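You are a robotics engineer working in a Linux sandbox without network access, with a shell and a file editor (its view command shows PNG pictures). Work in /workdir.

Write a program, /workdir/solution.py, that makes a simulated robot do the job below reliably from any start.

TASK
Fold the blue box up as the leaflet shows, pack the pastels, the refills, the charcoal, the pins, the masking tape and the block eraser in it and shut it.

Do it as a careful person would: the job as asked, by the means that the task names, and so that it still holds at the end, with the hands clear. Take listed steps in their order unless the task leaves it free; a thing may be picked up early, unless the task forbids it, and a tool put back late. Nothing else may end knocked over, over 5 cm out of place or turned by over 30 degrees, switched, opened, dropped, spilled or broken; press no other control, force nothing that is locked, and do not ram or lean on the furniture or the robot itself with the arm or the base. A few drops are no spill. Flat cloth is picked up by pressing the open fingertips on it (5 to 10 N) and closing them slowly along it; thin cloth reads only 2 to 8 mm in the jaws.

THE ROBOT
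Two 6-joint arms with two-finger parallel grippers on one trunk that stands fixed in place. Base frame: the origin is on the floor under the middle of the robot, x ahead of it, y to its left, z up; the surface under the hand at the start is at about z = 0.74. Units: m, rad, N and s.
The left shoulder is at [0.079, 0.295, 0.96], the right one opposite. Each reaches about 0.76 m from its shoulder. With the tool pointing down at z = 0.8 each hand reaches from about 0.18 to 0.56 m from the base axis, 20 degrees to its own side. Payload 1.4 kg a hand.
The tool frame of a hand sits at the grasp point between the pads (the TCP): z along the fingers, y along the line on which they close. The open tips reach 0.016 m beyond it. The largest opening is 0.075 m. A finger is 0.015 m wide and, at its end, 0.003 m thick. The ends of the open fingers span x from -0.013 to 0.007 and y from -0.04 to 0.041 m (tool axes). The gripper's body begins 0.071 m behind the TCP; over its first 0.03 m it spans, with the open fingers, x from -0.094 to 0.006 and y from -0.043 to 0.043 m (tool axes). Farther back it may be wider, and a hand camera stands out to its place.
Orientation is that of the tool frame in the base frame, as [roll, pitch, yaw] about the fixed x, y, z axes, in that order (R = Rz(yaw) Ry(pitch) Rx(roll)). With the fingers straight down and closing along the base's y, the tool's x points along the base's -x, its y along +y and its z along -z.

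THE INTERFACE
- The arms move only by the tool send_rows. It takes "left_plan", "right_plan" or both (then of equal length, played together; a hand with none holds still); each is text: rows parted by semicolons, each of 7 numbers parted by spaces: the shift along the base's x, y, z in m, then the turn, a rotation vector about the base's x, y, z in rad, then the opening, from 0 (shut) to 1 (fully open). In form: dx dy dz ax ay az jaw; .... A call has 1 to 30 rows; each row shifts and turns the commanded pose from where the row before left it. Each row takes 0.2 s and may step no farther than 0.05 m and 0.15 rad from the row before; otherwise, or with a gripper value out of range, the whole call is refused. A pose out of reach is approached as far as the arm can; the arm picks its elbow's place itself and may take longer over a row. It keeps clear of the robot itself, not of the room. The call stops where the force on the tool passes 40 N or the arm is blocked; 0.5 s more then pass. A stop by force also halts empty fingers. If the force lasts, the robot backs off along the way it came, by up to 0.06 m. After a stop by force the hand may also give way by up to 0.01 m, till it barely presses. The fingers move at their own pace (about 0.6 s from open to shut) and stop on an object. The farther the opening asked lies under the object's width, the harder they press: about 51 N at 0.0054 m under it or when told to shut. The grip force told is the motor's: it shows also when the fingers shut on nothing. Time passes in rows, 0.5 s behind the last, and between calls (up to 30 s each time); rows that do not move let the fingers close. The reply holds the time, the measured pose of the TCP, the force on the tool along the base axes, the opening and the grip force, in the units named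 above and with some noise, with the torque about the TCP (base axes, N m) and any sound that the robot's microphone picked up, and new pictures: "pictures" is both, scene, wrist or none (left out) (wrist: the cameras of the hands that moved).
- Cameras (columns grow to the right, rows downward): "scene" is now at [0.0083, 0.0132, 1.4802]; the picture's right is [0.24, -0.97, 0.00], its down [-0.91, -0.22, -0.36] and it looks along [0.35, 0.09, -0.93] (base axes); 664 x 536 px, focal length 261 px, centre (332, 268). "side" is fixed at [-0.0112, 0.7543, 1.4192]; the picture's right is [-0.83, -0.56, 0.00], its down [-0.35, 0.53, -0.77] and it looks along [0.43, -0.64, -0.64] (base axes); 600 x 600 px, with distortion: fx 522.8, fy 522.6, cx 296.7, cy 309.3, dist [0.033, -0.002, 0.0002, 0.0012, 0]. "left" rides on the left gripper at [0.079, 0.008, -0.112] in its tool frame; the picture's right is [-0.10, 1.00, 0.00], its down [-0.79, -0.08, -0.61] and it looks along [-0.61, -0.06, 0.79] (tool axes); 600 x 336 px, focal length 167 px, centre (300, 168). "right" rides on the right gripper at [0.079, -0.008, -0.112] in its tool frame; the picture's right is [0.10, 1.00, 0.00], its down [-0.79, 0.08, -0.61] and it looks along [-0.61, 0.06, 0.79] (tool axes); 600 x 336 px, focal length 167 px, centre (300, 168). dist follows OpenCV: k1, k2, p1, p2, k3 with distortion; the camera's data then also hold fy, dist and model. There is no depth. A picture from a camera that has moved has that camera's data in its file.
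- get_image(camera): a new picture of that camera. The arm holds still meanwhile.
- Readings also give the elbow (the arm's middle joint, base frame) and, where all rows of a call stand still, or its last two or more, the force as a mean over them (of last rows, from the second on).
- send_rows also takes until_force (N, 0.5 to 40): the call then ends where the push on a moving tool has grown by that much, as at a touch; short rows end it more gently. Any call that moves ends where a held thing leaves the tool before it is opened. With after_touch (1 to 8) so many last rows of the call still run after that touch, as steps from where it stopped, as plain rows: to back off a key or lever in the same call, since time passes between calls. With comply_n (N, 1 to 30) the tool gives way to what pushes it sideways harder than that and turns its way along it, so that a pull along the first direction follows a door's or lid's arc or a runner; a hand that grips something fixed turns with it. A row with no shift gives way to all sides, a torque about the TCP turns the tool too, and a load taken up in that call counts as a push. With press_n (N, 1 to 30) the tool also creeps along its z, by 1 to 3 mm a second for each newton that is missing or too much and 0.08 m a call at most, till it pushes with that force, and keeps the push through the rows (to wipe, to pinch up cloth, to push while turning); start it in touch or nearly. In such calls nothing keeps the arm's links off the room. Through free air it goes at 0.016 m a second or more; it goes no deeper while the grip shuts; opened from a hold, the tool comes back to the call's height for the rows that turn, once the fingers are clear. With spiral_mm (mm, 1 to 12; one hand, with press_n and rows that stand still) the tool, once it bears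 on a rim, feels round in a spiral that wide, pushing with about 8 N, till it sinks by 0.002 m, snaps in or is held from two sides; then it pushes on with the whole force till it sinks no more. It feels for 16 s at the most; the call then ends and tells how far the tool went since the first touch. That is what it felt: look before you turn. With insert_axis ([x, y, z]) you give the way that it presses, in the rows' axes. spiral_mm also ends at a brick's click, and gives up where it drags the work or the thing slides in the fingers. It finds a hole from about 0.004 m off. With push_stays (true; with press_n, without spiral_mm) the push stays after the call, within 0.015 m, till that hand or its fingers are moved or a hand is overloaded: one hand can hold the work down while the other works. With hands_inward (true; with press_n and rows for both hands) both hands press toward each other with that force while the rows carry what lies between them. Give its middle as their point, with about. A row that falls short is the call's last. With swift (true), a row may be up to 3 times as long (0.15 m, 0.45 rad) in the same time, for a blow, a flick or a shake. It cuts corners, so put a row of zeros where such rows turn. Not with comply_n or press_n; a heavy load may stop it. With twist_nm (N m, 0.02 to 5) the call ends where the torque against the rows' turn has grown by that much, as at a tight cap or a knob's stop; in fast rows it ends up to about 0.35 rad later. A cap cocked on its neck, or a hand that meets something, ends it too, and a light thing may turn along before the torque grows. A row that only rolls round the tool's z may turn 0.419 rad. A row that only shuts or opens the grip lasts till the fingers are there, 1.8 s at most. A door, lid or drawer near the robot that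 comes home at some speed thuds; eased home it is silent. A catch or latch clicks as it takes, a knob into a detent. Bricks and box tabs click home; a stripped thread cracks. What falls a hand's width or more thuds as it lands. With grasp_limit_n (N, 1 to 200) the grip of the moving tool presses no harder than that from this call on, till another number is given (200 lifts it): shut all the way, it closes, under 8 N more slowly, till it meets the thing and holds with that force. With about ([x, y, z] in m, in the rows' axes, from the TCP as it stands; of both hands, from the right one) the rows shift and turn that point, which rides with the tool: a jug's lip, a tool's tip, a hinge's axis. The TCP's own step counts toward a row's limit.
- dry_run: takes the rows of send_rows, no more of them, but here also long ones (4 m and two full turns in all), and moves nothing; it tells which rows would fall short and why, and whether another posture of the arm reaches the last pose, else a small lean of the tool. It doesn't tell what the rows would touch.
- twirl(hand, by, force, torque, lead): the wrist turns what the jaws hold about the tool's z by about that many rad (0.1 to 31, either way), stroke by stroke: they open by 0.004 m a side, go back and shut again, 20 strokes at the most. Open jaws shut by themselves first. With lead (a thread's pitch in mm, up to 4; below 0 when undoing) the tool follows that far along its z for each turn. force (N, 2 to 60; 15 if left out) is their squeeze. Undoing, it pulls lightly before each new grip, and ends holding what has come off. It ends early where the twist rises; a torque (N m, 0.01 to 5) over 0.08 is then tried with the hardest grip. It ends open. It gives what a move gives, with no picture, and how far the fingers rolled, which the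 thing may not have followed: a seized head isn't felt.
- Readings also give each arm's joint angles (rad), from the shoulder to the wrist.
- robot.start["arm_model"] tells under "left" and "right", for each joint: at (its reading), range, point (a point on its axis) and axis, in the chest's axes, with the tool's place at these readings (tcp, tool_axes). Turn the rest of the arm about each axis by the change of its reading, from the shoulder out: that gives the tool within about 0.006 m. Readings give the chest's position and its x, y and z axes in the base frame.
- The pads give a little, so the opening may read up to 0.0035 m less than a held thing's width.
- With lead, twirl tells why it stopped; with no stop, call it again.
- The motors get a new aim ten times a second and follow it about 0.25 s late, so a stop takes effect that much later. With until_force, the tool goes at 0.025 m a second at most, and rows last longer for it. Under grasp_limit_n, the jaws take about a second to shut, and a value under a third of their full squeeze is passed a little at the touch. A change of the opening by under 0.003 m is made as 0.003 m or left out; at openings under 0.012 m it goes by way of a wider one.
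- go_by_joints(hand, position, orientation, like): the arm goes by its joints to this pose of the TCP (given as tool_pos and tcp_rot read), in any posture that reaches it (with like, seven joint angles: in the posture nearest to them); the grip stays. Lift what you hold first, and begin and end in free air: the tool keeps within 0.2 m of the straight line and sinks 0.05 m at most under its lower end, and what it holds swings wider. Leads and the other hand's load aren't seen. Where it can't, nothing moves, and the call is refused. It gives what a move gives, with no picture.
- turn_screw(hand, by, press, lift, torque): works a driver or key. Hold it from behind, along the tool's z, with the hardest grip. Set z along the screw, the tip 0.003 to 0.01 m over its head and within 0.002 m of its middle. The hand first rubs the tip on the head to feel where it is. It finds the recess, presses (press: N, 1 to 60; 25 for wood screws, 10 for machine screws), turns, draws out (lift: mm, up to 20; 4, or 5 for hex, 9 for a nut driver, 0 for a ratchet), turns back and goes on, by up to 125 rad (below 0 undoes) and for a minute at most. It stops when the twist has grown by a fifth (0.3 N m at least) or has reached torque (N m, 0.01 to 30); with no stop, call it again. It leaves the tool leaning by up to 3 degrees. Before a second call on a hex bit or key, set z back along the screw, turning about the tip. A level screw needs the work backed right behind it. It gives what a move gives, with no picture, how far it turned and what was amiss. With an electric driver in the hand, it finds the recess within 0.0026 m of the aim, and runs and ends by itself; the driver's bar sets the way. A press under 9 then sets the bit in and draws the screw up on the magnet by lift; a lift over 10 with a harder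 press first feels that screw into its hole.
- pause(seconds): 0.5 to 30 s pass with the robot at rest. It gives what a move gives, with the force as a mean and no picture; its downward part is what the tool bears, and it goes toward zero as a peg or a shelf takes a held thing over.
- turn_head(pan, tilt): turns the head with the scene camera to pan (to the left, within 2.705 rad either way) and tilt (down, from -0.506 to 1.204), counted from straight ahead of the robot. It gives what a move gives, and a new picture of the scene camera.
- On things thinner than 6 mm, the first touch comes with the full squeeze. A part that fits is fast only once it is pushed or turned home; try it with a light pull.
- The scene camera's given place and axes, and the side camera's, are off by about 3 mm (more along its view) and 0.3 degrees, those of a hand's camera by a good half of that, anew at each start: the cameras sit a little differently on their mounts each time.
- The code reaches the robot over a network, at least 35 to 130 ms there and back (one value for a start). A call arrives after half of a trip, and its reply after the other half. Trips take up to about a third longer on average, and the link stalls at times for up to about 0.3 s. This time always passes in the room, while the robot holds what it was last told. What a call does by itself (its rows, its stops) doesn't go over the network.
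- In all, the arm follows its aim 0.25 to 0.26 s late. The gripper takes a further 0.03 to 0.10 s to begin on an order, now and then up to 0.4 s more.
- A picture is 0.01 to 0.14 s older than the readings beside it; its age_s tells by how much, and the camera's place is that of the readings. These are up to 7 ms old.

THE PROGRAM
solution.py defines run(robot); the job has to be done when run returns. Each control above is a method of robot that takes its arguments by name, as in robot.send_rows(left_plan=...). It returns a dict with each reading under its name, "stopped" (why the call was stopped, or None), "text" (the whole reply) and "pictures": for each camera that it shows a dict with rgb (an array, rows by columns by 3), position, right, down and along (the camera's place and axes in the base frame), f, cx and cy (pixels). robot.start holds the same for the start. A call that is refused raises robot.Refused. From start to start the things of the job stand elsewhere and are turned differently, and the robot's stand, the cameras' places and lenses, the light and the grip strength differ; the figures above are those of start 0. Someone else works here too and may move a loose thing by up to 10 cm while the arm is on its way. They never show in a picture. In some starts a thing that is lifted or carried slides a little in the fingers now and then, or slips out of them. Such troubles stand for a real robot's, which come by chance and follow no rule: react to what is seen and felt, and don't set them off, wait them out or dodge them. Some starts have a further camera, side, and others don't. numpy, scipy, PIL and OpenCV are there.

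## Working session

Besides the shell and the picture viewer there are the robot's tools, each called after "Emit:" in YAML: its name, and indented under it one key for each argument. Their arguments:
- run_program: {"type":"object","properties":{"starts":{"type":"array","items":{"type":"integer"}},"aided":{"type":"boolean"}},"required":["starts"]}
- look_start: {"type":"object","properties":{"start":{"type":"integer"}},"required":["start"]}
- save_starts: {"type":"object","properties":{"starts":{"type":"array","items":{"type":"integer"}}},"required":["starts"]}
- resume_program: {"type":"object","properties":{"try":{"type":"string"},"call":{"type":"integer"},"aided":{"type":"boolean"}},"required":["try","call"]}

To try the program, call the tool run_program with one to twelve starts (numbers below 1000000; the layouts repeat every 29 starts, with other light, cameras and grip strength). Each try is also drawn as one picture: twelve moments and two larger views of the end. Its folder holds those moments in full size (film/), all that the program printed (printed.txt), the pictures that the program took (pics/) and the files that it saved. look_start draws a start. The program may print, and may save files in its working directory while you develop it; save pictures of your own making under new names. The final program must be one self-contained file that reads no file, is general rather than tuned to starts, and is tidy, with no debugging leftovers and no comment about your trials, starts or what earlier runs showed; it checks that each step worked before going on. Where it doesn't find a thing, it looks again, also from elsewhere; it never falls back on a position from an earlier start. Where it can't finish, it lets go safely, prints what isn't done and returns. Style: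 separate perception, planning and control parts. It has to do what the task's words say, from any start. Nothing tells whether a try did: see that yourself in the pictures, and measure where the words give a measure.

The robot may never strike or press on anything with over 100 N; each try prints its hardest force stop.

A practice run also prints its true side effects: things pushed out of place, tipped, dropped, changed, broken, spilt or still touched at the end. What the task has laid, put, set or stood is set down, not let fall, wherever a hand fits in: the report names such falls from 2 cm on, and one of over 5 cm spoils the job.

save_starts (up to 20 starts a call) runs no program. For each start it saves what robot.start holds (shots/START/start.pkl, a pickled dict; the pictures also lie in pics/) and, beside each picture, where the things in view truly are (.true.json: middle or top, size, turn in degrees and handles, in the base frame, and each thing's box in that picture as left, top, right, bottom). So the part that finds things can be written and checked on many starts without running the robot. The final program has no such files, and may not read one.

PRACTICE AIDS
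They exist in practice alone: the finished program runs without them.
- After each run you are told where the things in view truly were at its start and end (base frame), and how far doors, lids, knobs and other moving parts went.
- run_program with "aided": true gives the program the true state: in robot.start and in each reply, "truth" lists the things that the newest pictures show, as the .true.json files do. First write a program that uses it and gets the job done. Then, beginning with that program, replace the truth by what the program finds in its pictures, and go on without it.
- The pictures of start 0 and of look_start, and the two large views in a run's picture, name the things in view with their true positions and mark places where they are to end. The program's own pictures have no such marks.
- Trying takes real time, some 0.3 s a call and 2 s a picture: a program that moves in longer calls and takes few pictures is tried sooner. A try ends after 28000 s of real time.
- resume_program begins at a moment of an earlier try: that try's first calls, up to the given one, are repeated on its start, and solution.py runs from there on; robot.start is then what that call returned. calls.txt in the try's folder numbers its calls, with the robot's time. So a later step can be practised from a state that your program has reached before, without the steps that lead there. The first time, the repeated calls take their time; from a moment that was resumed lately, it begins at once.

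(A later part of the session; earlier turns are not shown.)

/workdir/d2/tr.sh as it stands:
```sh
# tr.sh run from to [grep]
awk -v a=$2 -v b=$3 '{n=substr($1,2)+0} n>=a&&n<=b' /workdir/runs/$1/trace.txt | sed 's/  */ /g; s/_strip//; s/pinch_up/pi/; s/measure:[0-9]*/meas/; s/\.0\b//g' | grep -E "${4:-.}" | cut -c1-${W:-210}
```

Emit:
run_program:
  starts: [62,68,67,64,70,71,74]
  aided: false

```text
start 62: the program ran to its end; ended at 206 s after 98 calls; force stops 0; side effects: none; picture: runs/088_start62/film.png
truly, at the start (base frame, m): blue box middle [0.455, -0.202, 0.741], turned -13.0 degrees; pastels middle [0.333, 0.23, 0.753], turned -92.0 degrees; blue box inside top [0.455, -0.2, 0.743], turned -13.0 degrees; refills middle [0.463, -0.474, 0.753], turned -85.0 degrees; charcoal middle [0.417, 0.222, 0.753], turned -102.0 degrees; pins middle [0.548, -0.472, 0.753], turned -95.0 degrees; masking tape middle [0.502, 0.214, 0.754], turned -93.0 degrees; block eraser middle [0.633, -0.47, 0.753], turned -86.0 degrees; blue box left lid wing middle [0.392, 0.011, 0.741], turned to 0.0 degrees (shut 90.0, open 0.0); blue box left back ear middle [0.36, -0.08, 0.741], turned to 0.0 degrees (shut 90.0, open 0.0); felt pad middle [0.417, 0.222, 0.742], turned -96.0 degrees; blue box lid middle [0.498, -0.017, 0.741], turned to 0.0 degrees (shut 90.0, open 0.0); blue box left side middle [0.338, -0.175, 0.741], turned to 0.0 degrees (shut 90.0, open 0.0); blue box lid flap middle [0.518, 0.069, 0.741], turned to 0.0 degrees (shut 90.0, open 0.0); blue box back wall middle [0.477, -0.107, 0.741], turned to -0.0 degrees (shut 90.0, open 0.0); blue box left front ear middle [0.315, -0.272, 0.741], turned to -0.0 degrees (shut 90.0, open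 0.0)
truly, at the end (base frame, m): blue box middle [0.358, -0.165, 0.742], turned -6.0 degrees; pastels middle [0.333, 0.23, 0.753], turned -92.0 degrees; blue box inside top [0.358, -0.163, 0.743], turned -6.0 degrees; refills middle [0.463, -0.474, 0.753], turned -85.0 degrees; charcoal middle [0.417, 0.222, 0.753], turned -102.0 degrees; pins middle [0.548, -0.472, 0.753], turned -95.0 degrees; masking tape middle [0.502, 0.214, 0.754], turned -93.0 degrees; block eraser middle [0.633, -0.47, 0.753], turned -86.0 degrees; blue box inner wall middle [0.343, -0.314, 0.748], turned to 14.4 degrees (shut 90.0, open 0.0); blue box wall top middle [0.346, -0.289, 0.742], turned to 1.2 degrees (shut 90.0, open 0.0); blue box left front ear middle [0.229, -0.252, 0.747], turned to -0.1 degrees (shut 90.0, open 0.0); blue box front wall middle [0.348, -0.262, 0.742], turned to 0.2 degrees (shut 90.0, open 0.0); felt pad middle [0.417, 0.222, 0.742], turned -96.0 degrees; blue box right front ear middle [0.467, -0.276, 0.742], turned to 0.2 degrees (shut 90.0, open 0.0); blue box left side middle [0.239, -0.153, 0.747], turned to 13.1 degrees (shut 90.0, open 0.0); cork pad middle [0.548, -0.472, 0.742], turned -89.0 degrees
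truly, parts that move: blue box left lid wing turns from 90 (shut) to 0 (open) degrees: 0 at the start, 0 to 5.8 on the way, 5.8 at the end; blue box left back ear turns from 90 (shut) to 0 (open) degrees: 0 at the start, 0 to 0.2 on the way, 0.2 at the end; blue box lid turns from 90 (shut) to 0 (open) degrees: 0 at the start, 0 to 0.1 on the way, 0.1 at the end; blue box left side turns from 90 (shut) to 0 (open) degrees: 0 at the start, 0 to 39.1 on the way, 13.1 at the end; blue box lid flap turns from 90 (shut) to 0 (open) degrees: 0 at the start, 0 to 13.8 on the way, 13.8 at the end; blue box back wall turns from 90 (shut) to 0 (open) degrees: -0 at the start, -0.2 to 0.1 on the way, -0.1 at the end; blue box left front ear turns from 90 (shut) to 0 (open) degrees: -0 at the start, -0.1 to -0 on the way, -0.1 at the end; blue box inner wall turns from 90 (shut) to 0 (open) degrees: 0 at the start, -0.2 to 39.1 on the way, 14.4 at the end
| 0@12 pi:14 pi:17 pi:6 pi:16 pi:1 pi:17 | END@97 t=206 cpu=8

start 68: the program ran to its end; ended at 240 s after 125 calls; force stops 1, the hardest at 64 N; side effects: none; picture: runs/088_start68/film.png
truly, at the start (base frame, m): blue box middle [0.499, -0.008, 0.741], turned 2.0 degrees; pastels middle [0.362, 0.369, 0.753], turned -64.0 degrees; blue box inside top [0.499, -0.006, 0.743], turned 2.0 degrees; refills middle [0.41, -0.303, 0.753], turned -89.0 degrees; charcoal middle [0.441, 0.4, 0.753], turned -74.0 degrees; pins middle [0.495, -0.307, 0.753], turned -99.0 degrees; masking tape middle [0.52, 0.431, 0.754], turned -65.0 degrees; block eraser middle [0.58, -0.311, 0.753], turned -90.0 degrees; blue box left front ear middle [0.383, -0.113, 0.741], turned to -0.0 degrees (shut 90.0,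 open 0.0); blue box left side middle [0.379, -0.013, 0.741], turned to 0.0 degrees (shut 90.0, open 0.0); blue box left lid wing middle [0.381, 0.181, 0.741], turned to 0.0 degrees (shut 90.0, open 0.0); blue box left back ear middle [0.375, 0.084, 0.741], turned to 0.0 degrees (shut 90.0, open 0.0); blue box front wall middle [0.503, -0.106, 0.741], turned to -0.0 degrees (shut 90.0, open 0.0); blue box wall top middle [0.504, -0.132, 0.741], turned to -0.0 degrees (shut 90.0, open 0.0); blue box inner wall middle [0.505, -0.159, 0.741], turned to 0.0 degrees (shut 90.0, open 0.0); blue box lid middle [0.491, 0.182, 0.741], turned to 0.0 degrees (shut 90.0, open 0.0)
truly, at the end (base frame, m): blue box middle [0.394, -0.056, 0.742], turned 2.0 degrees; pastels middle [0.362, 0.369, 0.753], turned -64.0 degrees; blue box inside top [0.394, -0.054, 0.743], turned 2.0 degrees; refills middle [0.41, -0.303, 0.753], turned -89.0 degrees; charcoal middle [0.441, 0.4, 0.753], turned -74.0 degrees; pins middle [0.495, -0.307, 0.753], turned -99.0 degrees; masking tape middle [0.52, 0.431, 0.754], turned -65.0 degrees; block eraser middle [0.58, -0.311, 0.753], turned -90.0 degrees; felt pad middle [0.441, 0.4, 0.742], turned -68.0 degrees; cork pad middle [0.495, -0.307, 0.742], turned -93.0 degrees; blue box inner wall middle [0.398, -0.206, 0.747], turned to 11.1 degrees (shut 90.0, open 0.0); blue box lid flap middle [0.386, 0.221, 0.748], turned to 19.2 degrees (shut 90.0, open 0.0); blue box left front ear middle [0.277, -0.159, 0.745], turned to 0.0 degrees (shut 90.0, open 0.0); blue box wall top middle [0.397, -0.18, 0.742], turned to 0.0 degrees (shut 90.0, open 0.0); blue box front wall middle [0.397, -0.154, 0.742], turned to 0.5 degrees (shut 90.0, open 0.0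); blue box left lid wing middle [0.279, 0.134, 0.746], turned to 14.0 degrees (shut 90.0, open 0.0)
truly, parts that move: blue box left front ear turns from 90 (shut) to 0 (open) degrees: -0 at the start, -0 to 0.1 on the way, 0 at the end; blue box left side turns from 90 (shut) to 0 (open) degrees: 0 at the start, 0 to 8.6 on the way, 8.6 at the end; blue box left lid wing turns from 90 (shut) to 0 (open) degrees: 0 at the start, 0 to 14 on the way, 14 at the end; blue box left back ear turns from 90 (shut) to 0 (open) degrees: 0 at the start, -0.1 to 0 on the way, -0.1 at the end; blue box front wall turns from 90 (shut) to 0 (open) degrees: -0 at the start, -0.4 to 0.6 on the way, 0.5 at the end; blue box wall top turns from 90 (shut) to 0 (open) degrees: -0 at the start, -0.7 to 7.9 on the way, 0 at the end; blue box inner wall turns from 90 (shut) to 0 (open) degrees: 0 at the start, -0.1 to 33.7 on the way, 11.1 at the end; blue box lid turns from 90 (shut) to 0 (open) degrees: 0 at the start, 0 to 0.1 on the way, 0 at the end
| 0@12 pi:9 pi:10 [Trouble stopped in row 2 (left hand): the force on the tool passed i] pi:16 pi:21 pi:15 pi:16 | END@124 t=240 cpu=11

start 67: the program ran to its end; ended at 246 s after 129 calls; force stops 0; side effects: none; picture: runs/088_start67/film.png
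truly, at the start (base frame, m): blue box middle [0.511, 0.05, 0.741], turned 4.0 degrees; pastels middle [0.444, 0.44, 0.753], turned -86.0 degrees; blue box inside top [0.51, 0.052, 0.743], turned 4.0 degrees; refills middle [0.426, -0.267, 0.753], turned -82.0 degrees; charcoal middle [0.529, 0.44, 0.753], turned -96.0 degrees; pins middle [0.511, -0.261, 0.753], turned -92.0 degrees; masking tape middle [0.614, 0.439, 0.754], turned -87.0 degrees; block eraser middle [0.596, -0.255, 0.753], turned -83.0 degrees; blue box left lid wing middle [0.387, 0.235, 0.741], turned to 0.0 degrees (shut 90.0, open 0.0); blue box left back ear middle [0.384, 0.138, 0.741], turned to 0.0 degrees (shut 90.0, open 0.0); blue box left front ear middle [0.398, -0.058, 0.741], turned to -0.0 degrees (shut 90.0, open 0.0); blue box left side middle [0.391, 0.041, 0.741], turned to 0.0 degrees (shut 90.0, open 0.0); blue box lid middle [0.497, 0.24, 0.741], turned to 0.0 degrees (shut 90.0, open 0.0); blue box back wall middle [0.503, 0.148, 0.741], turned to -0.0 degrees (shut 90.0, open 0.0); blue box wall top middle [0.52, -0.074, 0.741], turned to -0.0 degrees (shut 90.0, open 0.0); blue box front wall middle [0.518, -0.047, 0.741], turned to -0.0 degrees (shut 90.0, open 0.0)
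truly, at the end (base frame, m): blue box middle [0.364, -0.015, 0.742], turned -1.0 degrees; pastels middle [0.444, 0.44, 0.753], turned -86.0 degrees; blue box inside top [0.364, -0.013, 0.743], turned -1.0 degrees; refills middle [0.426, -0.267, 0.753], turned -82.0 degrees; charcoal middle [0.529, 0.44, 0.753], turned -96.0 degrees; pins middle [0.511, -0.261, 0.753], turned -92.0 degrees; masking tape middle [0.614, 0.439, 0.754], turned -87.0 degrees; block eraser middle [0.596, -0.255, 0.753], turned -83.0 degrees; blue box lid flap middle [0.368, 0.263, 0.748], turned to 18.4 degrees (shut 90.0, open 0.0); blue box left lid wing middle [0.258, 0.18, 0.745], turned to 12.5 degrees (shut 90.0, open 0.0); felt pad middle [0.529, 0.44, 0.742], turned -90.0 degrees; blue box lid middle [0.367, 0.175, 0.741], turned to 0.1 degrees (shut 90.0, open 0.0); blue box inner wall middle [0.361, -0.165, 0.746], turned to 9.5 degrees (shut 90.0, open 0.0); cork pad middle [0.511, -0.261, 0.742], turned -86.0 degrees; blue box wall top middle [0.362, -0.139, 0.742], turned to 0.8 degrees (shut 90.0, open 0.0); blue box left front ear middle [0.242, -0.113, 0.744], turned to 0.0 degrees (shut 90.0, open 0.0)
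truly, parts that move: blue box left lid wing turns from 90 (shut) to 0 (open) degrees: 0 at the start, 0 to 12.7 on the way, 12.5 at the end; blue box left back ear turns from 90 (shut) to 0 (open) degrees: 0 at the start, 0 to 0 on the way, 0 at the end; blue box left front ear turns from 90 (shut) to 0 (open) degrees: -0 at the start, -0 to 0.1 on the way, 0 at the end; blue box left side turns from 90 (shut) to 0 (open) degrees: 0 at the start, 0 to 6.1 on the way, 6.1 at the end; blue box lid turns from 90 (shut) to 0 (open) degrees: 0 at the start, 0 to 0.1 on the way, 0.1 at the end; blue box back wall turns from 90 (shut) to 0 (open) degrees: -0 at the start, -0.1 to 0.1 on the way, -0.1 at the end; blue box wall top turns from 90 (shut) to 0 (open) degrees: -0 at the start, -0 to 11.9 on the way, 0.8 at the end; blue box front wall turns from 90 (shut) to 0 (open) degrees: -0 at the start, -0.2 to 0.9 on the way, 0.6 at the end
| 0@12 pi:6 pi:11 pi:15 pi:21 pi:0 pi:17 | END@128 t=246 cpu=14

start 64: the program ran to its end; ended at 197 s after 106 calls; force stops 0; side effects: none; picture: runs/088_start64/film.png
truly, at the start (base frame, m): blue box middle [0.444, -0.031, 0.741], turned -11.0 degrees; pastels middle [0.505, 0.389, 0.753], turned 85.0 degrees; blue box inside top [0.444, -0.029, 0.743], turned -11.0 degrees; refills middle [0.486, -0.365, 0.753], turned 68.0 degrees; charcoal middle [0.421, 0.403, 0.753], turned 75.0 degrees; pins middle [0.41, -0.328, 0.753], turned 58.0 degrees; masking tape middle [0.337, 0.416, 0.754], turned 84.0 degrees; block eraser middle [0.333, -0.291, 0.753], turned 67.0 degrees; blue box left front ear middle [0.307, -0.106, 0.741], turned to -0.0 degrees (shut 90.0, open 0.0); blue box left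 side middle [0.326, -0.008, 0.741], turned to 0.0 degrees (shut 90.0, open 0.0); blue box front wall middle [0.425, -0.127, 0.741], turned to -0.0 degrees (shut 90.0, open 0.0); blue box wall top middle [0.42, -0.153, 0.741], turned to -0.0 degrees (shut 90.0, open 0.0); blue box inner wall middle [0.415, -0.179, 0.741], turned to 0.0 degrees (shut 90.0, open 0.0); blue box left back ear middle [0.344, 0.088, 0.741], turned to 0.0 degrees (shut 90.0, open 0.0); blue box back wall middle [0.462, 0.065, 0.741], turned to -0.0 degrees (shut 90.0, open 0.0); blue box right front ear middle [0.543, -0.151, 0.741], turned to -0.0 degrees (shut 90.0, open 0.0)
truly, at the end (base frame, m): blue box middle [0.361, -0.037, 0.742], turned -7.0 degrees; pastels middle [0.505, 0.389, 0.753], turned 85.0 degrees; blue box inside top [0.361, -0.035, 0.743], turned -7.0 degrees; refills middle [0.486, -0.365, 0.753], turned 68.0 degrees; charcoal middle [0.421, 0.403, 0.753], turned 75.0 degrees; pins middle [0.41, -0.328, 0.753], turned 58.0 degrees; masking tape middle [0.337, 0.416, 0.754], turned 84.0 degrees; block eraser middle [0.333, -0.291, 0.753], turned 67.0 degrees; felt pad middle [0.421, 0.403, 0.742], turned 81.0 degrees; cork pad middle [0.41, -0.328, 0.742], turned 64.0 degrees; blue box lid flap middle [0.393, 0.238, 0.748], turned to 19.7 degrees (shut 90.0, open 0.0); blue box inner wall middle [0.343, -0.186, 0.746], turned to 7.4 degrees (shut 90.0, open 0.0); blue box left lid wing middle [0.275, 0.168, 0.742], turned to 1.3 degrees (shut 90.0, open 0.0); blue box wall top middle [0.346, -0.161, 0.742], turned to 1.8 degrees (shut 90.0, open 0.0); blue box left front ear middle [0.23, -0.122, 0.742], turned to 0.1 degrees (shut 90.0, open 0.0); rocker button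 middle [0.58, -0.43, 0.748], turned -90.0 degrees
truly, parts that move: blue box left front ear turns from 90 (shut) to 0 (open) degrees: -0 at the start, -0 to 0.1 on the way, 0.1 at the end; blue box left side turns from 90 (shut) to 0 (open) degrees: 0 at the start, 0 to 1.4 on the way, 1.4 at the end; blue box front wall turns from 90 (shut) to 0 (open) degrees: -0 at the start, -0.2 to 0.4 on the way, 0.4 at the end; blue box wall top turns from 90 (shut) to 0 (open) degrees: -0 at the start, -0 to 14.2 on the way, 1.8 at the end; blue box inner wall turns from 90 (shut) to 0 (open) degrees: 0 at the start, 0 to 28 on the way, 7.4 at the end; blue box left back ear turns from 90 (shut) to 0 (open) degrees: 0 at the start, 0 to 0.3 on the way, 0.3 at the end; blue box back wall turns from 90 (shut) to 0 (open) degrees: -0 at the start, -0.1 to 0.1 on the way, -0 at the end; blue box right front ear turns from 90 (shut) to 0 (open) degrees: -0 at the start, -0 to 0.3 on the way, 0.2 at the end
| 0@12 pi:1 pi:10 [Lost the box is not where it was] pi:-0 pi:22 pi:17 pi:18 | END@105 t=197 cpu=10

start 70: the program ran to its end; ended at 218 s after 119 calls; force stops 0; side effects: none; picture: runs/088_start70/film.png
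truly, at the start (base frame, m): blue box middle [0.494, -0.007, 0.741], turned 9.0 degrees; pastels middle [0.398, 0.354, 0.753], turned -83.0 degrees; blue box inside top [0.493, -0.005, 0.743], turned 9.0 degrees; refills middle [0.422, -0.255, 0.753], turned -165.0 degrees; charcoal middle [0.483, 0.359, 0.753], turned -93.0 degrees; pins middle [0.439, -0.338, 0.753], turned -175.0 degrees; masking tape middle [0.568, 0.364, 0.754], turned -84.0 degrees; block eraser middle [0.456, -0.421, 0.753], turned -166.0 degrees; blue box left back ear middle [0.36, 0.07, 0.741], turned to 0.0 degrees (shut 90.0, open 0.0); blue box left lid wing middle [0.354, 0.166, 0.741], turned to 0.0 degrees (shut 90.0, open 0.0); blue box left front ear middle [0.391, -0.125, 0.741], turned to -0.0 degrees (shut 90.0, open 0.0); blue box left side middle [0.375, -0.026, 0.741], turned to 0.0 degrees (shut 90.0, open 0.0); blue box back wall middle [0.478, 0.089, 0.741], turned to -0.0 degrees (shut 90.0, open 0.0); blue box lid middle [0.463, 0.181, 0.741], turned to 0.0 degrees (shut 90.0, open 0.0); blue box lid flap middle [0.449, 0.268, 0.741], turned to 0.0 degrees (shut 90.0, open 0.0); blue box front wall middle [0.509, -0.104, 0.741], turned to -0.0 degrees (shut 90.0, open 0.0)
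truly, at the end (base frame, m): blue box middle [0.378, -0.014, 0.742], turned 7.0 degrees; pastels middle [0.398, 0.354, 0.753], turned -83.0 degrees; blue box inside top [0.378, -0.012, 0.743], turned 7.0 degrees; refills middle [0.396, -0.282, 0.753], turned -155.0 degrees; charcoal middle [0.483, 0.359, 0.753], turned -93.0 degrees; pins middle [0.426, -0.361, 0.753], turned -166.0 degrees; masking tape middle [0.568, 0.364, 0.754], turned -84.0 degrees; block eraser middle [0.456, -0.441, 0.753], turned -156.0 degrees; cork pad middle [0.425, -0.363, 0.742], turned -159.0 degrees; blue box lid flap middle [0.345, 0.261, 0.748], turned to 19.0 degrees (shut 90.0, open 0.0); felt pad middle [0.483, 0.359, 0.742], turned -87.0 degrees; blue box left lid wing middle [0.247, 0.164, 0.748], turned to 20.2 degrees (shut 90.0, open 0.0); blue box lid middle [0.355, 0.175, 0.741], turned to 0.0 degrees (shut 90.0, open 0.0); blue box inner wall middle [0.397, -0.164, 0.746], turned to 11.2 degrees (shut 90.0, open 0.0); blue box left front ear middle [0.271, -0.128, 0.742], turned to 0.1 degrees (shut 90.0, open 0.0); blue box right lid wing middle [0.464, 0.191, 0.745], turned to 10.4 degrees (shut 90.0, open 0.0)
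truly, parts that move: blue box left back ear turns from 90 (shut) to 0 (open) degrees: 0 at the start, 0 to 0.1 on the way, 0.1 at the end; blue box left lid wing turns from 90 (shut) to 0 (open) degrees: 0 at the start, 0 to 46.9 on the way, 20.2 at the end; blue box left front ear turns from 90 (shut) to 0 (open) degrees: -0 at the start, -0 to 0.1 on the way, 0.1 at the end; blue box left side turns from 90 (shut) to 0 (open) degrees: 0 at the start, 0 to 0.1 on the way, 0.1 at the end; blue box back wall turns from 90 (shut) to 0 (open) degrees: -0 at the start, -0.1 to 0.1 on the way, -0 at the end; blue box lid turns from 90 (shut) to 0 (open) degrees: 0 at the start, 0 to 0.1 on the way, 0 at the end; blue box lid flap turns from 90 (shut) to 0 (open) degrees: 0 at the start, 0 to 47 on the way, 19 at the end; blue box front wall turns from 90 (shut) to 0 (open) degrees: -0 at the start, -0.5 to -0 on the way, 0 at the end
| 0@12 [Lost the box is not where it was] pi:1 pi:10 pi:22 pi:19 [Lost the box is not where it was] pi:0 pi:10 | END@118 t=218 cpu=10

start 71: the program ran to its end; ended at 193 s after 98 calls; force stops 0; side effects: none; picture: runs/088_start71/film.png
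truly, at the start (base frame, m): blue box middle [0.424, -0.102, 0.741], turned -13.0 degrees; pastels middle [0.472, 0.266, 0.753], turned 94.0 degrees; blue box inside top [0.424, -0.1, 0.743], turned -13.0 degrees; refills middle [0.271, -0.377, 0.753], turned -87.0 degrees; charcoal middle [0.387, 0.266, 0.753], turned 84.0 degrees; pins middle [0.356, -0.379, 0.753], turned -97.0 degrees; masking tape middle [0.302, 0.265, 0.754], turned 93.0 degrees; block eraser middle [0.441, -0.381, 0.753], turned -88.0 degrees; blue box left front ear middle [0.285, -0.173, 0.741], turned to -0.0 degrees (shut 90.0, open 0.0); blue box wall top middle [0.396, -0.224, 0.741], turned to -0.0 degrees (shut 90.0, open 0.0); blue box inner wall middle [0.39, -0.249, 0.741], turned to 0.0 degrees (shut 90.0, open 0.0); blue box front wall middle [0.402, -0.197, 0.741], turned to -0.0 degrees (shut 90.0, open 0.0); blue box left side middle [0.307, -0.075, 0.741], turned to 0.0 degrees (shut 90.0, open 0.0); blue box left back ear middle [0.329, 0.019, 0.741], turned to 0.0 degrees (shut 90.0, open 0.0); blue box left lid wing middle [0.36, 0.111, 0.741], turned to 0.0 degrees (shut 90.0, open 0.0); cork pad middle [0.356, -0.379, 0.742], turned -91.0 degrees
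truly, at the end (base frame, m): blue box middle [0.384, -0.117, 0.742], turned -5.0 degrees; pastels middle [0.472, 0.266, 0.753], turned 94.0 degrees; blue box inside top [0.384, -0.115, 0.743], turned -5.0 degrees; refills middle [0.271, -0.377, 0.753], turned -87.0 degrees; charcoal middle [0.387, 0.266, 0.753], turned 84.0 degrees; pins middle [0.356, -0.379, 0.753], turned -97.0 degrees; masking tape middle [0.302, 0.265, 0.754], turned 93.0 degrees; block eraser middle [0.441, -0.381, 0.753], turned -88.0 degrees; cork pad middle [0.356, -0.379, 0.742], turned -91.0 degrees; blue box inner wall middle [0.372, -0.266, 0.747], turned to 14.4 degrees (shut 90.0, open 0.0); felt pad middle [0.387, 0.266, 0.742], turned 90.0 degrees; blue box left front ear middle [0.257, -0.207, 0.746], turned to 0.0 degrees (shut 90.0, open 0.0); blue box wall top middle [0.374, -0.241, 0.742], turned to 0.0 degrees (shut 90.0, open 0.0); blue box front wall middle [0.376, -0.214, 0.742], turned to 0.1 degrees (shut 90.0, open 0.0); rocker button middle [0.53, -0.53, 0.748], turned -90.0 degrees; square button middle [0.53, -0.585, 0.748], turned -90.0 degrees
truly, parts that move: blue box left front ear turns from 90 (shut) to 0 (open) degrees: -0 at the start, -0 to -0 on the way, 0 at the end; blue box wall top turns from 90 (shut) to 0 (open) degrees: -0 at the start, -0.5 to 6.3 on the way, 0 at the end; blue box inner wall turns from 90 (shut) to 0 (open) degrees: 0 at the start, -0.1 to 40 on the way, 14.4 at the end; blue box front wall turns from 90 (shut) to 0 (open) degrees: -0 at the start, -0.3 to 0.1 on the way, 0.1 at the end; blue box left side turns from 90 (shut) to 0 (open) degrees: 0 at the start, 0 to 10.8 on the way, 10.8 at the end; blue box left back ear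 turns from 90 (shut) to 0 (open) degrees: 0 at the start, 0 to 0.1 on the way, 0.1 at the end; blue box left lid wing turns from 90 (shut) to 0 (open) degrees: 0 at the start, 0 to 11.7 on the way, 11.7 at the end; blue box lid turns from 90 (shut) to 0 (open) degrees: 0 at the start, 0 to 0 on the way, 0 at the end
| 0@12 pi:11 pi:15 pi:13 pi:20 pi:6 pi:1 | END@97 t=193 cpu=7

start 74: the program ran to its end; ended at 211 s after 108 calls; force stops 0; side effects: none; picture: runs/088_start74/film.png
truly, at the start (base frame, m): blue box middle [0.465, -0.056, 0.741], turned -19.0 degrees; pastels middle [0.431, 0.383, 0.753], turned -84.0 degrees; blue box inside top [0.465, -0.054, 0.743], turned -19.0 degrees; refills middle [0.592, -0.382, 0.753], turned 81.0 degrees; charcoal middle [0.516, 0.386, 0.753], turned -94.0 degrees; pins middle [0.509, -0.364, 0.753], turned 71.0 degrees; masking tape middle [0.601, 0.389, 0.754], turned -85.0 degrees; block eraser middle [0.427, -0.345, 0.753], turned 80.0 degrees; blue box inner wall middle [0.415, -0.198, 0.741], turned to 0.0 degrees (shut 90.0, open 0.0); blue box wall top middle [0.424, -0.173, 0.741], turned to -0.0 degrees (shut 90.0, open 0.0); blue box left front ear middle [0.319, -0.11, 0.741], turned to -0.0 degrees (shut 90.0, open 0.0); blue box front wall middle [0.433, -0.148, 0.741], turned to -0.0 degrees (shut 90.0, open 0.0); blue box left back ear middle [0.384, 0.076, 0.741], turned to 0.0 degrees (shut 90.0, open 0.0); blue box left lid wing middle [0.425, 0.163, 0.741], turned to 0.0 degrees (shut 90.0, open 0.0); blue box left side middle [0.351, -0.016, 0.741], turned to 0.0 degrees (shut 90.0, open 0.0); blue box right front ear middle [0.545, -0.19, 0.741], turned to -0.0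 degrees (shut 90.0, open 0.0)
truly, at the end (base frame, m): blue box middle [0.386, -0.089, 0.742], turned -3.0 degrees; pastels middle [0.431, 0.383, 0.753], turned -84.0 degrees; blue box inside top [0.386, -0.087, 0.743], turned -3.0 degrees; refills middle [0.592, -0.382, 0.753], turned 81.0 degrees; charcoal middle [0.516, 0.386, 0.753], turned -94.0 degrees; pins middle [0.509, -0.364, 0.753], turned 71.0 degrees; masking tape middle [0.601, 0.389, 0.754], turned -85.0 degrees; block eraser middle [0.427, -0.345, 0.753], turned 80.0 degrees; blue box inner wall middle [0.377, -0.239, 0.748], turned to 7.8 degrees (shut 90.0, open 0.0); blue box left front ear middle [0.261, -0.181, 0.748], turned to 0.0 degrees (shut 90.0, open 0.0); felt pad middle [0.516, 0.386, 0.742], turned -88.0 degrees; blue box wall top middle [0.378, -0.213, 0.742], turned to 5.0 degrees (shut 90.0, open 0.0); cork pad middle [0.509, -0.364, 0.742], turned 77.0 degrees; blue box lid flap middle [0.402, 0.188, 0.748], turned to 20.8 degrees (shut 90.0, open 0.0); blue box front wall middle [0.38, -0.186, 0.742], turned to 0.4 degrees (shut 90.0, open 0.0); rocker button middle [0.58, -0.48, 0.748], turned -90.0 degrees
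truly, parts that move: blue box inner wall turns from 90 (shut) to 0 (open) degrees: 0 at the start, 0 to 28.4 on the way, 7.8 at the end; blue box wall top turns from 90 (shut) to 0 (open) degrees: -0 at the start, -0 to 21.5 on the way, 5 at the end; blue box left front ear turns from 90 (shut) to 0 (open) degrees: -0 at the start, -0 to -0 on the way, 0 at the end; blue box front wall turns from 90 (shut) to 0 (open) degrees: -0 at the start, -0.3 to 0.5 on the way, 0.4 at the end; blue box left back ear turns from 90 (shut) to 0 (open) degrees: 0 at the start, 0 to 0 on the way, 0 at the end; blue box left lid wing turns from 90 (shut) to 0 (open) degrees: 0 at the start, 0 to 39.4 on the way, 13.9 at the end; blue box left side turns from 90 (shut) to 0 (open) degrees: 0 at the start, 0 to 15.5 on the way, 15.5 at the end; blue box right front ear turns from 90 (shut) to 0 (open) degrees: -0 at the start, -0 to 0.3 on the way, 0.3 at the end
| 0@12 pi:15 pi:13 pi:14 pi:22 pi:11 pi:8 | END@107 t=211 cpu=13
```

```bash
cd /workdir && cat > d2/pin.sh <<'E'
for r in runs/$1_start*; do grep -E "PIN|=> " $r/trace.txt | paste - - | sed -E 's/^#[0-9]+ PIN //; s/\t.* ([a-z]+=[-0-9]+)(\/[-0-9]+)?$/ \1/; s/near wing/nw/; s/far wing/fw/' ; done | awk '{k=$2" "$3" "$4" "$5; split($NF,a,"="); s[k]=s[k]" "$1":"a[2]"("$7","$9","$10")"} END{for(k in s) print k":"s[k]}'
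E
bash d2/pin.sh 088
```

```text
=> @85 pinch_up ('far',: #112:(20,,7),box)
10 20 0 10: nw:6(1.2,2.7,-19.1) nw:15(1.5,3.2,-12.7) flap:20(2.9,4.7,-4.5) near:15(6.1,6.6,-14.5) far:11(2.4,1.5,-17.8)
=> @75 pinch_up ('flap',: #86:0(20,,10),box)
=> @41 pinch_up ('nw',: #75:(24,,10),box)
=> @72 pinch_up ('flap',: #85:(20,,10),box)
=> @80 pinch_up ('far',: #94:(28,,10),box)
15 20 0 7: flap:16(3.7,6.9,-21.3) flap:21(5.0,7.2,-3.5) near:9(5.6,5.0,-31.4) near:11(1.1,3.8,-17.8) far:6(4.7,3.9,-26.7) inner:13(2.3,5.8,1.4) fw:8(3.6,2.5,-25.4)
=> @49 pinch_up ('nw',: #68:(20,,10),box) #72:(24,,10),box)
=> @94 pinch_up ('fw',: #105:18(24,,10),box)
=> @12 pinch_up ('near',: #30:(20,,7),box)
=> @68 pinch_up ('flap',: #80:(20,,7),box)
22 28 0 10: near:14(0.4,3.7,-5.3) far:1(7.1,4.9,-35.9) near:1(2.2,6.2,-44.0) near:6(6.8,5.9,-47.0) far:0(7.8,6.3,-47.0) inner:10(0.7,7.0,-2.9) fw:10(6.9,5.0,-20.3) inner:15(2.4,5.8,-3.4) fw:1(8.6,4.8,-39.0) nw:14(2.1,5.2,-4.3)
=> @112 pinch_up ('fw',: #124:16(28,,10),box)
=> @30 pinch_up ('inner',: #41:(28,,10),box)
15 24 6 10: inner:17(7.3,6.0,1.4) fw:17(13.2,5.4,-4.0) inner:10(4.3,6.1,1.7) inner:11(4.2,3.8,1.5) fw:17(9.4,3.5,-4.2) nw:13(4.2,5.0,-36.7) flap:22(6.2,6.2,-3.5)
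```

```bash
cd /workdir && cat > d2/pin.py <<'E'
import sys,glob,re,collections
D=collections.defaultdict(list)
for r in sys.argv[1:]:
  for f in sorted(glob.glob(f'/workdir/runs/{r}_start*/trace.txt')):
    p=None
    for l in open(f):
        m=re.match(r'#\d+ PIN (.*?) (\d+ \d+ \d+ \d+) inset (\S+) gap (\S+) (\S+)',l)
        if m: p=m.groups()
        elif '=> ' in l and p:
            D[p[1]].append('%s:%s(%.0f,%.0f)'%(p[0].replace('near wing','nw').replace('far wing','fw'),re.findall(r' [a-z]+=(-?\d+)',l)[0],float(p[3]),float(p[4]))); p=None
for k,v in D.items(): print(k,' '.join(sorted(v)))
E
python3 d2/pin.py 088; bash d2/tr.sh 088_start70 0 110 | cut -c1-170 | grep -v touch | head -44; bash d2/tr.sh 088_start68 40 75 'STOP|TROU|Pinch|PIN'
```

```text
22 28 0 10 far:0(6,-47) far:1(5,-36) far:17(2,-5) fw:1(5,-39) fw:10(5,-20) fw:16(2,-4) inner:10(3,-3) inner:10(7,-3) inner:15(6,-3) near:1(6,-44) near:14(4,-5) near:6(6,-47) nw:14(5,-4)
15 24 6 10 flap:22(6,-4) fw:17(4,-4) fw:17(5,-4) fw:18(1,-4) inner:10(6,2) inner:11(4,2) inner:17(6,1) nw:13(5,-37) nw:22(8,-4)
10 20 0 10 far:11(2,-18) flap:19(6,-4) flap:20(5,-4) flap:21(6,-5) near:15(7,-14) nw:15(3,-13) nw:6(3,-19)
15 20 0 7 far:15(-1,-47) far:6(4,-27) flap:16(7,-21) flap:21(7,-4) flap:22(6,-4) fw:8(2,-25) inner:13(6,1) near:11(4,-18) near:9(5,-31)
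#3 see get_ready:2376 s 330/332 box 492,-7,9 
#6 see get_ready:2392 l+r 447/449 box 490,-7,9 
#9 see get_ready:2392 l+r 361/401 box 489,-7,9 
#12 see get_ready:2392 l+r 270/292 box 489,-6,9 
#12 STEP 0 x
#12 Pinch near room 20 hand=right cost=2 offset=36 sense=1 roll=44 -> 375,-15,-32 by Drag
#14 see drag:2402 l 268/268 box 490,-5,9 
#22 see drag:2417 l 73/248 box 375,-15,-32 
#22 see drag:2417 l 74/247 box 375,-15,-32 
#22 TROUBLE Lost the box is not where it was
#28 see s 343/344 box 418,-30,-18 nea=-1 s1.00
#30 see meas r 183/194 box 418,-30,-18 nea=1 s0.90
#30 => @12 pi ('near', 15, 20, 0, 7) box 418,-30,-18 nea=1
#30 Pinch inner room 20 hand=right cost=9 offset=15 sense=-1 roll=37 
#32 see pi:2973 r 227/237 box 419,-30,-18 
#39 PIN inner 22 28 0 10 inset -1.8 gap 2.6 -3.2
#41 see meas r 168/186 box 419,-33,-18 inn=10 s1.00
#41 => @30 pi ('inner', 22, 28, 0, 10) box 419,-33,-18 inn=10
#41 Pinch near wing room 20 hand=left cost=0 offset=0 sense=1 roll=44 -> 405,-15,0 by Drag
#43 see drag:2402 l 236/254 box 418,-31,-18 
#51 see drag:2417 l 302/319 box 411,-16,-7 
#51 Pinch near wing room 20 hand=left cost=0 offset=0 sense=1 roll=44 -> 405,-15,0 by Drag
#53 see drag:2402 l 122/122 box 412,-16,-6 
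#63 see drag:2417 l 129/130 box 408,-17,-4 
#63 Pinch near wing room 6 hand=left cost=0 offset=0 sense=1 roll=44 
#66 see pi:2973 l 166/172 box 408,-18,-4 
#73 PIN near wing 15 24 6 10 inset 6.1 gap 8.3 -4.5
#75 see meas l 257/262 box 411,-18,-5 nw=22 s1.00
#75 => @41 pi ('near wing', 15, 24, 6, 10) box 411,-18,-5 nw=22
#75 Pinch flap room 18 hand=left cost=2 offset=15 sense=1 roll=44 
#77 see pi:2973 l 191/193 box 409,-20,-5 
#84 PIN flap 10 20 0 10 inset 3.9 gap 5.7 -3.8
#86 see meas l 167/168 box 413,-19,-4 fla=19 s1.00
#86 => @75 pi ('flap', 10, 20, 0, 10) box 413,-19,-4 fla=19
#86 Pinch far room 18 hand=right cost=0 offset=0 sense=1 roll=44 -> 365,-15,16 by Drag
#88 see drag:2402 l 154/159 box 413,-20,-5 
#97 see drag:2417 l 22/120 box 365,-15,16 
#97 see drag:2417 l 20/121 box 365,-15,16 
#97 TROUBLE Lost the box is not where it was
#103 see s 323/333 box 382,-8,7 far=-1 s0.99
#105 see meas r 161/192 box 381,-8,6 far=0 s0.81
#105 => @86 pi ('far', 15, 20, 0, 7) box 381,-8,6 far=0
#105 Pinch far wing room 20 hand=left cost=0 offset=0 sense=1 roll=44 
#108 see pi:2973 l 212/247 box 383,-7,7 
#47 PIN inner 22 28 0 10 inset 0.7 gap 7 -2.9
#49 Pinch near wing room 20 hand=left cost=0 offset=0 sense=-1 roll=44 -> 395,-60,0 by Drag
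#60 Pinch near wing room 7 hand=left cost=2 offset=15 sense=-1 roll=44 
#70 STOP pi:2982 stopped in row 2 (left hand): the force on the tool passed its limit at 64 N (the readings are from 
#70 TROUBLE Trouble stopped in row 2 (left hand): the force on the tool passed its limit at 64 N (th
#72 Pinch flap room 20 hand=left cost=0 offset=0 sense=1 roll=44 
```

```bash
cd /workdir && sed -n 2982p runs/088_start68/solution.py; sed -n '/^class Drag/,/^class Lid/p' src/e_planning.py | head -32; sed -n '/^class Planner/,/    def stows/p' src/e_planning.py; cat > d2/drag.py <<'E'
import sys,glob,re
for r in sys.argv[1:]:
  for f in sorted(glob.glob(f'/workdir/runs/{r}_start*/trace.txt')):
    g=None; out=[]; b=None
    for l in open(f):
        m=re.search(r'-> (\S+) by Drag',l)
        if m: g=eval(m.group(1)); a=None; continue
        m=re.search(r'see (\S*) \S+ (\d+)/(\d+) box (\S+)',l)
        if m and g:
            p=eval(m.group(4))
            if a is None: a=p
            elif int(m.group(2))>0.55*int(m.group(3)): out.append('%d,%d,%d>%d,%d,%d'%(*[x-y for x,y in zip(g,a)],*[x-y for x,y in zip(p,a)])); g=None
    print(f.split('/')[-2],'  '.join(out))
E
python3 d2/drag.py 084 088
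```

```text
    cell.go(hand, *way.leaving(inset, gap), sudden=True, grasp_limit_n=200)
class Drag(Way):
    """Both hands press on the flat blank, far apart."""
    offset: float
    turn: float
    SPOTS = {"left": 225, "right": -100}

    def pair(self, height=CARD, press=0):
        return [hand_at([self.offset, self.SPOTS[hand], height], self.turn - 22 * SIDE[hand], 10, 0, 15,
                        -press * Z, TIP_CORNER) for hand in HANDS]

    def keys(self):
        return [self.pair(HOVER)[0], self.pair()[0]]

    def partner_keys(self):
        return [self.pair(HOVER)[1], self.pair()[1]]

    def footing(self):
        return np.array([[self.offset - 10, v, 0] for v in self.SPOTS.values()])


def lid_point(back, lid, along, flap=0, down=0, out=0):
    """(v, z) so far along the lid, then down the flap, then off the outer face."""
    return (np.array([PANELS["back"].hinge[1], CARD / 2]) + 47.1 * direction(back)
            + along * direction(back + lid) + down * direction(back + lid + flap)
            + out * direction(back + lid + flap - 90))


@dataclass
class LidWay(Way):
class Planner:
    """Chooses where the box lies, which hand does what, and how the arms get there."""
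    STATION = np.array([375, -75, 0])

    def __init__(self, belief, ground):
        self.chains = {hand: belief.true_chain(hand) for hand in HANDS}
        self.box, self.ground = belief.box, ground

    def arrange(self, ways, shapes=(), spots=(), press=0, moves=0):
        """The best of these ways, with a hold on one of the spots if there are any.

        The more often the box has been moved for it, the less room will do.
        """
        best = self._best([self.box], [None], [0], ways, shapes, spots, press)
        if best.room >= (12, 7, 3, NO_ROOM)[moves]:
            return best
        moved = self._best(*self._places(), ways, shapes, spots, press)
        return max(best, moved, key=lambda plan: plan.score)

    def _best(self, boxes, grips, costs, ways, shapes, spots, press):
        best = Plan()
        if not boxes:
            return best
        places = np.array([box.pose for box in boxes])
        rooms, balls = zip(*(self._room_of(way, places) for way in ways))
        rooms = np.minimum(rooms, AMPLE)
        charges = np.add.outer([way.cost for way in ways], costs)
        holds = self._holds(spots, press, shapes) if len(spots) else None
        reached = {}
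        for flat in np.argsort(charges - rooms, axis=None)[:400]:
            w, p = np.unravel_index(flat, rooms.shape)
            room, hold, charge = rooms[w, p], None, charges[w, p]
            if room - charge <= best.score:
                break
            if holds:
                key = (OTHER[ways[w].hand], p)
                if key not in reached:
                    reached[key] = self._reach_holds(key[0], places[p], holds, shapes)
                own, own_balls, index = reached[key]
                if not len(index):
                    continue
                own = np.minimum(own, apart(own_balls[:, None], balls[w][p]).min(1) - 6).clip(None, room)
                choice = np.argmax(own - holds[1][index])
                room, hold, charge = own[choice], holds[0][index[choice]], charge + holds[1][index[choice]]
            if room - charge > best.score:
                best = Plan(room - charge, room, boxes[p], ways[w], hold, grips[p])
        return best

    def _room_of(self, way, places):
        poses, gaps = poses_of(way.keys())
        room, balls = reach(self.chains[way.hand], places[:, None] @ poses, gaps)
        if way.partner_keys():
            others, other_gaps = poses_of(way.partner_keys())
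            other, other_balls = reach(self.chains[OTHER[way.hand]], places[:, None] @ others, other_gaps)
            room = np.min([room, other, apart(balls, other_balls) - 6], axis=0)
        room = room.min(1)
        points = np.vstack([apply(pose, finger_points(gap, side, (0, 20)))
                            for pose, gap in zip(poses, gaps) for side in (1, -1)])
        for low, spare in ((points[points[:, 2] < 8], 8), (points[points[:, 2] < 26], 24)):
            room = np.minimum(room, self.ground.room(apply(places, low)).min(1, initial=AMPLE) + spare)
        footing, brinks = (apply(places, points)[..., 0] - self.ground.edge
                           for points in (way.footing(), way.brinks()))
        return np.c_[room, 1.5 * np.c_[footing, abs(brinks)] - 6].min(1), balls

    @staticmethod
    def _holds(spots, press, shapes):
        """Waypoints that press on the spots, what each costs, and its room among the panels."""
        choices = lattice(range(len(spots)), range(-140, 141, 20), (0, 12, 22, 32, 42))
        holds = [hand_at(np.r_[spots[int(k)], CARD], yaw, tilt, 0, 15, -press * Z, TIP_CORNER)
                 for k, yaw, tilt in choices]
        room = 2 * off_card(apply(poses_of(holds)[0], hand_points(15)), slabs(shapes)) + 4
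        keep = room > 8
        return list(itertools.compress(holds, keep)), (choices @ [0.4, 0, 0.05])[keep], room[keep]

    def _reach_holds(self, hand, place, holds, shapes):
        poses = poses_of(holds[0])[0]
        room, balls = reach(self.chains[hand], place @ poses, 15)
        index = np.flatnonzero((room > 4) & (apply(place @ poses, TIP)[:, 0] > self.ground.edge + 15))
        if not len(index):
            return room[index], balls[index], index
        above = reach(self.chains[hand], frame(origin=HOVER * Z) @ place @ poses[index], 15)[0]
        links = off_card(apply(invert(place), balls[index, 8:]), slabs(shapes), RADII[8:])
        return np.min([room[index], holds[2][index], above + 6, 2 * links + 4], axis=0), balls[index], index

    def _places(self):
        """Where the box can be slid to: the boxes, the grips for it, and what each costs."""
        here = np.array([self.box.x, self.box.y, self.box.yaw])
        places = lattice(range(335, 476, 10), range(-195, 76, 15), range(-40, 41, 8))
        places = places[places[:, 0] > self.ground.edge + 65]
        outline = mark_places(self.box.placed(0, 0, 0), np.arange(0, len(MARK_PANEL), 3))[0] - TABLE * Z
        outline = outline[outline[:, 2] < 24]
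        least = min(10, self.ground.room(apply(self.box.pose, outline)).min())
        tight = np.zeros(len(places))
        for share in (1, 0.5, 0.25, 0.75, 0.12):
            poses = np.array([self.box.placed(*(here + share * (place - here))).pose for place in places])
            points = apply(poses.reshape(-1, 4, 4), outline)
            tight = np.maximum(tight, (10 if share == 1 else least) - self.ground.room(points).min(1))
            keep = (tight < 10) & (points[..., 0].max(1) < self.ground.limit + 5)
            places, tight = places[keep], tight[keep]
        boxes = [self.box.placed(*place) for place in places]
        poses = np.array([box.pose for box in [self.box] + boxes])
        grips = [grip for grip in grips_to_slide(self.box) if self._room_of(grip, poses[:1])[0][0] > 4]
        if not grips or not boxes:
            return [], [], []
        rooms = np.array([self._room_of(grip, poses)[0] for grip in grips])
        rooms = np.minimum(rooms[:, 1:], rooms[:, :1]).clip(None, AMPLE)
        choice = (rooms - [[grip.cost] for grip in grips]).argmax(0)
        costs = 3 + 1.2 * tight + length((places - self.STATION) * [1, 1, 3]) / 25
        good = np.flatnonzero(rooms[choice, np.arange(len(boxes))] > 4)
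        return [boxes[k] for k in good], [grips[choice[k]] for k in good], costs[good]

    def stows(self, item, spots):
084_start59 -87,-31,-41>-36,-22,-23
084_start60 
084_start61 
084_start62 
084_start64 -50,-16,-13>-32,-11,-7
084_start65 -83,16,-12>-54,14,-6
084_start67 -111,-52,-36>-81,-51,-25
084_start68 -107,-27,-35>-63,-36,-20  -47,10,-15>-27,1,-8
088_start62 -94,39,13>-79,32,7
088_start64 -50,-16,-13>-35,-12,-8  -25,9,27>-38,4,12
088_start67 -112,-52,-36>-75,-52,-24  -71,0,19>-46,1,9  -15,-17,1>-10,-12,0  -7,-4,16>-3,-2,9
088_start68 -106,-26,-34>-65,-33,-20  -32,-21,18>-25,-18,11  -66,10,10>-48,8,4
088_start70 -115,-10,-41>-72,-25,-27  -13,16,18>-7,15,11  -7,1,6>-4,-1,2  -48,5,21>-31,12,12
088_start71 -44,-19,13>-34,-15,7
088_start74 -100,-25,3>-84,-20,2  -1,-5,25>4,-5,16
```

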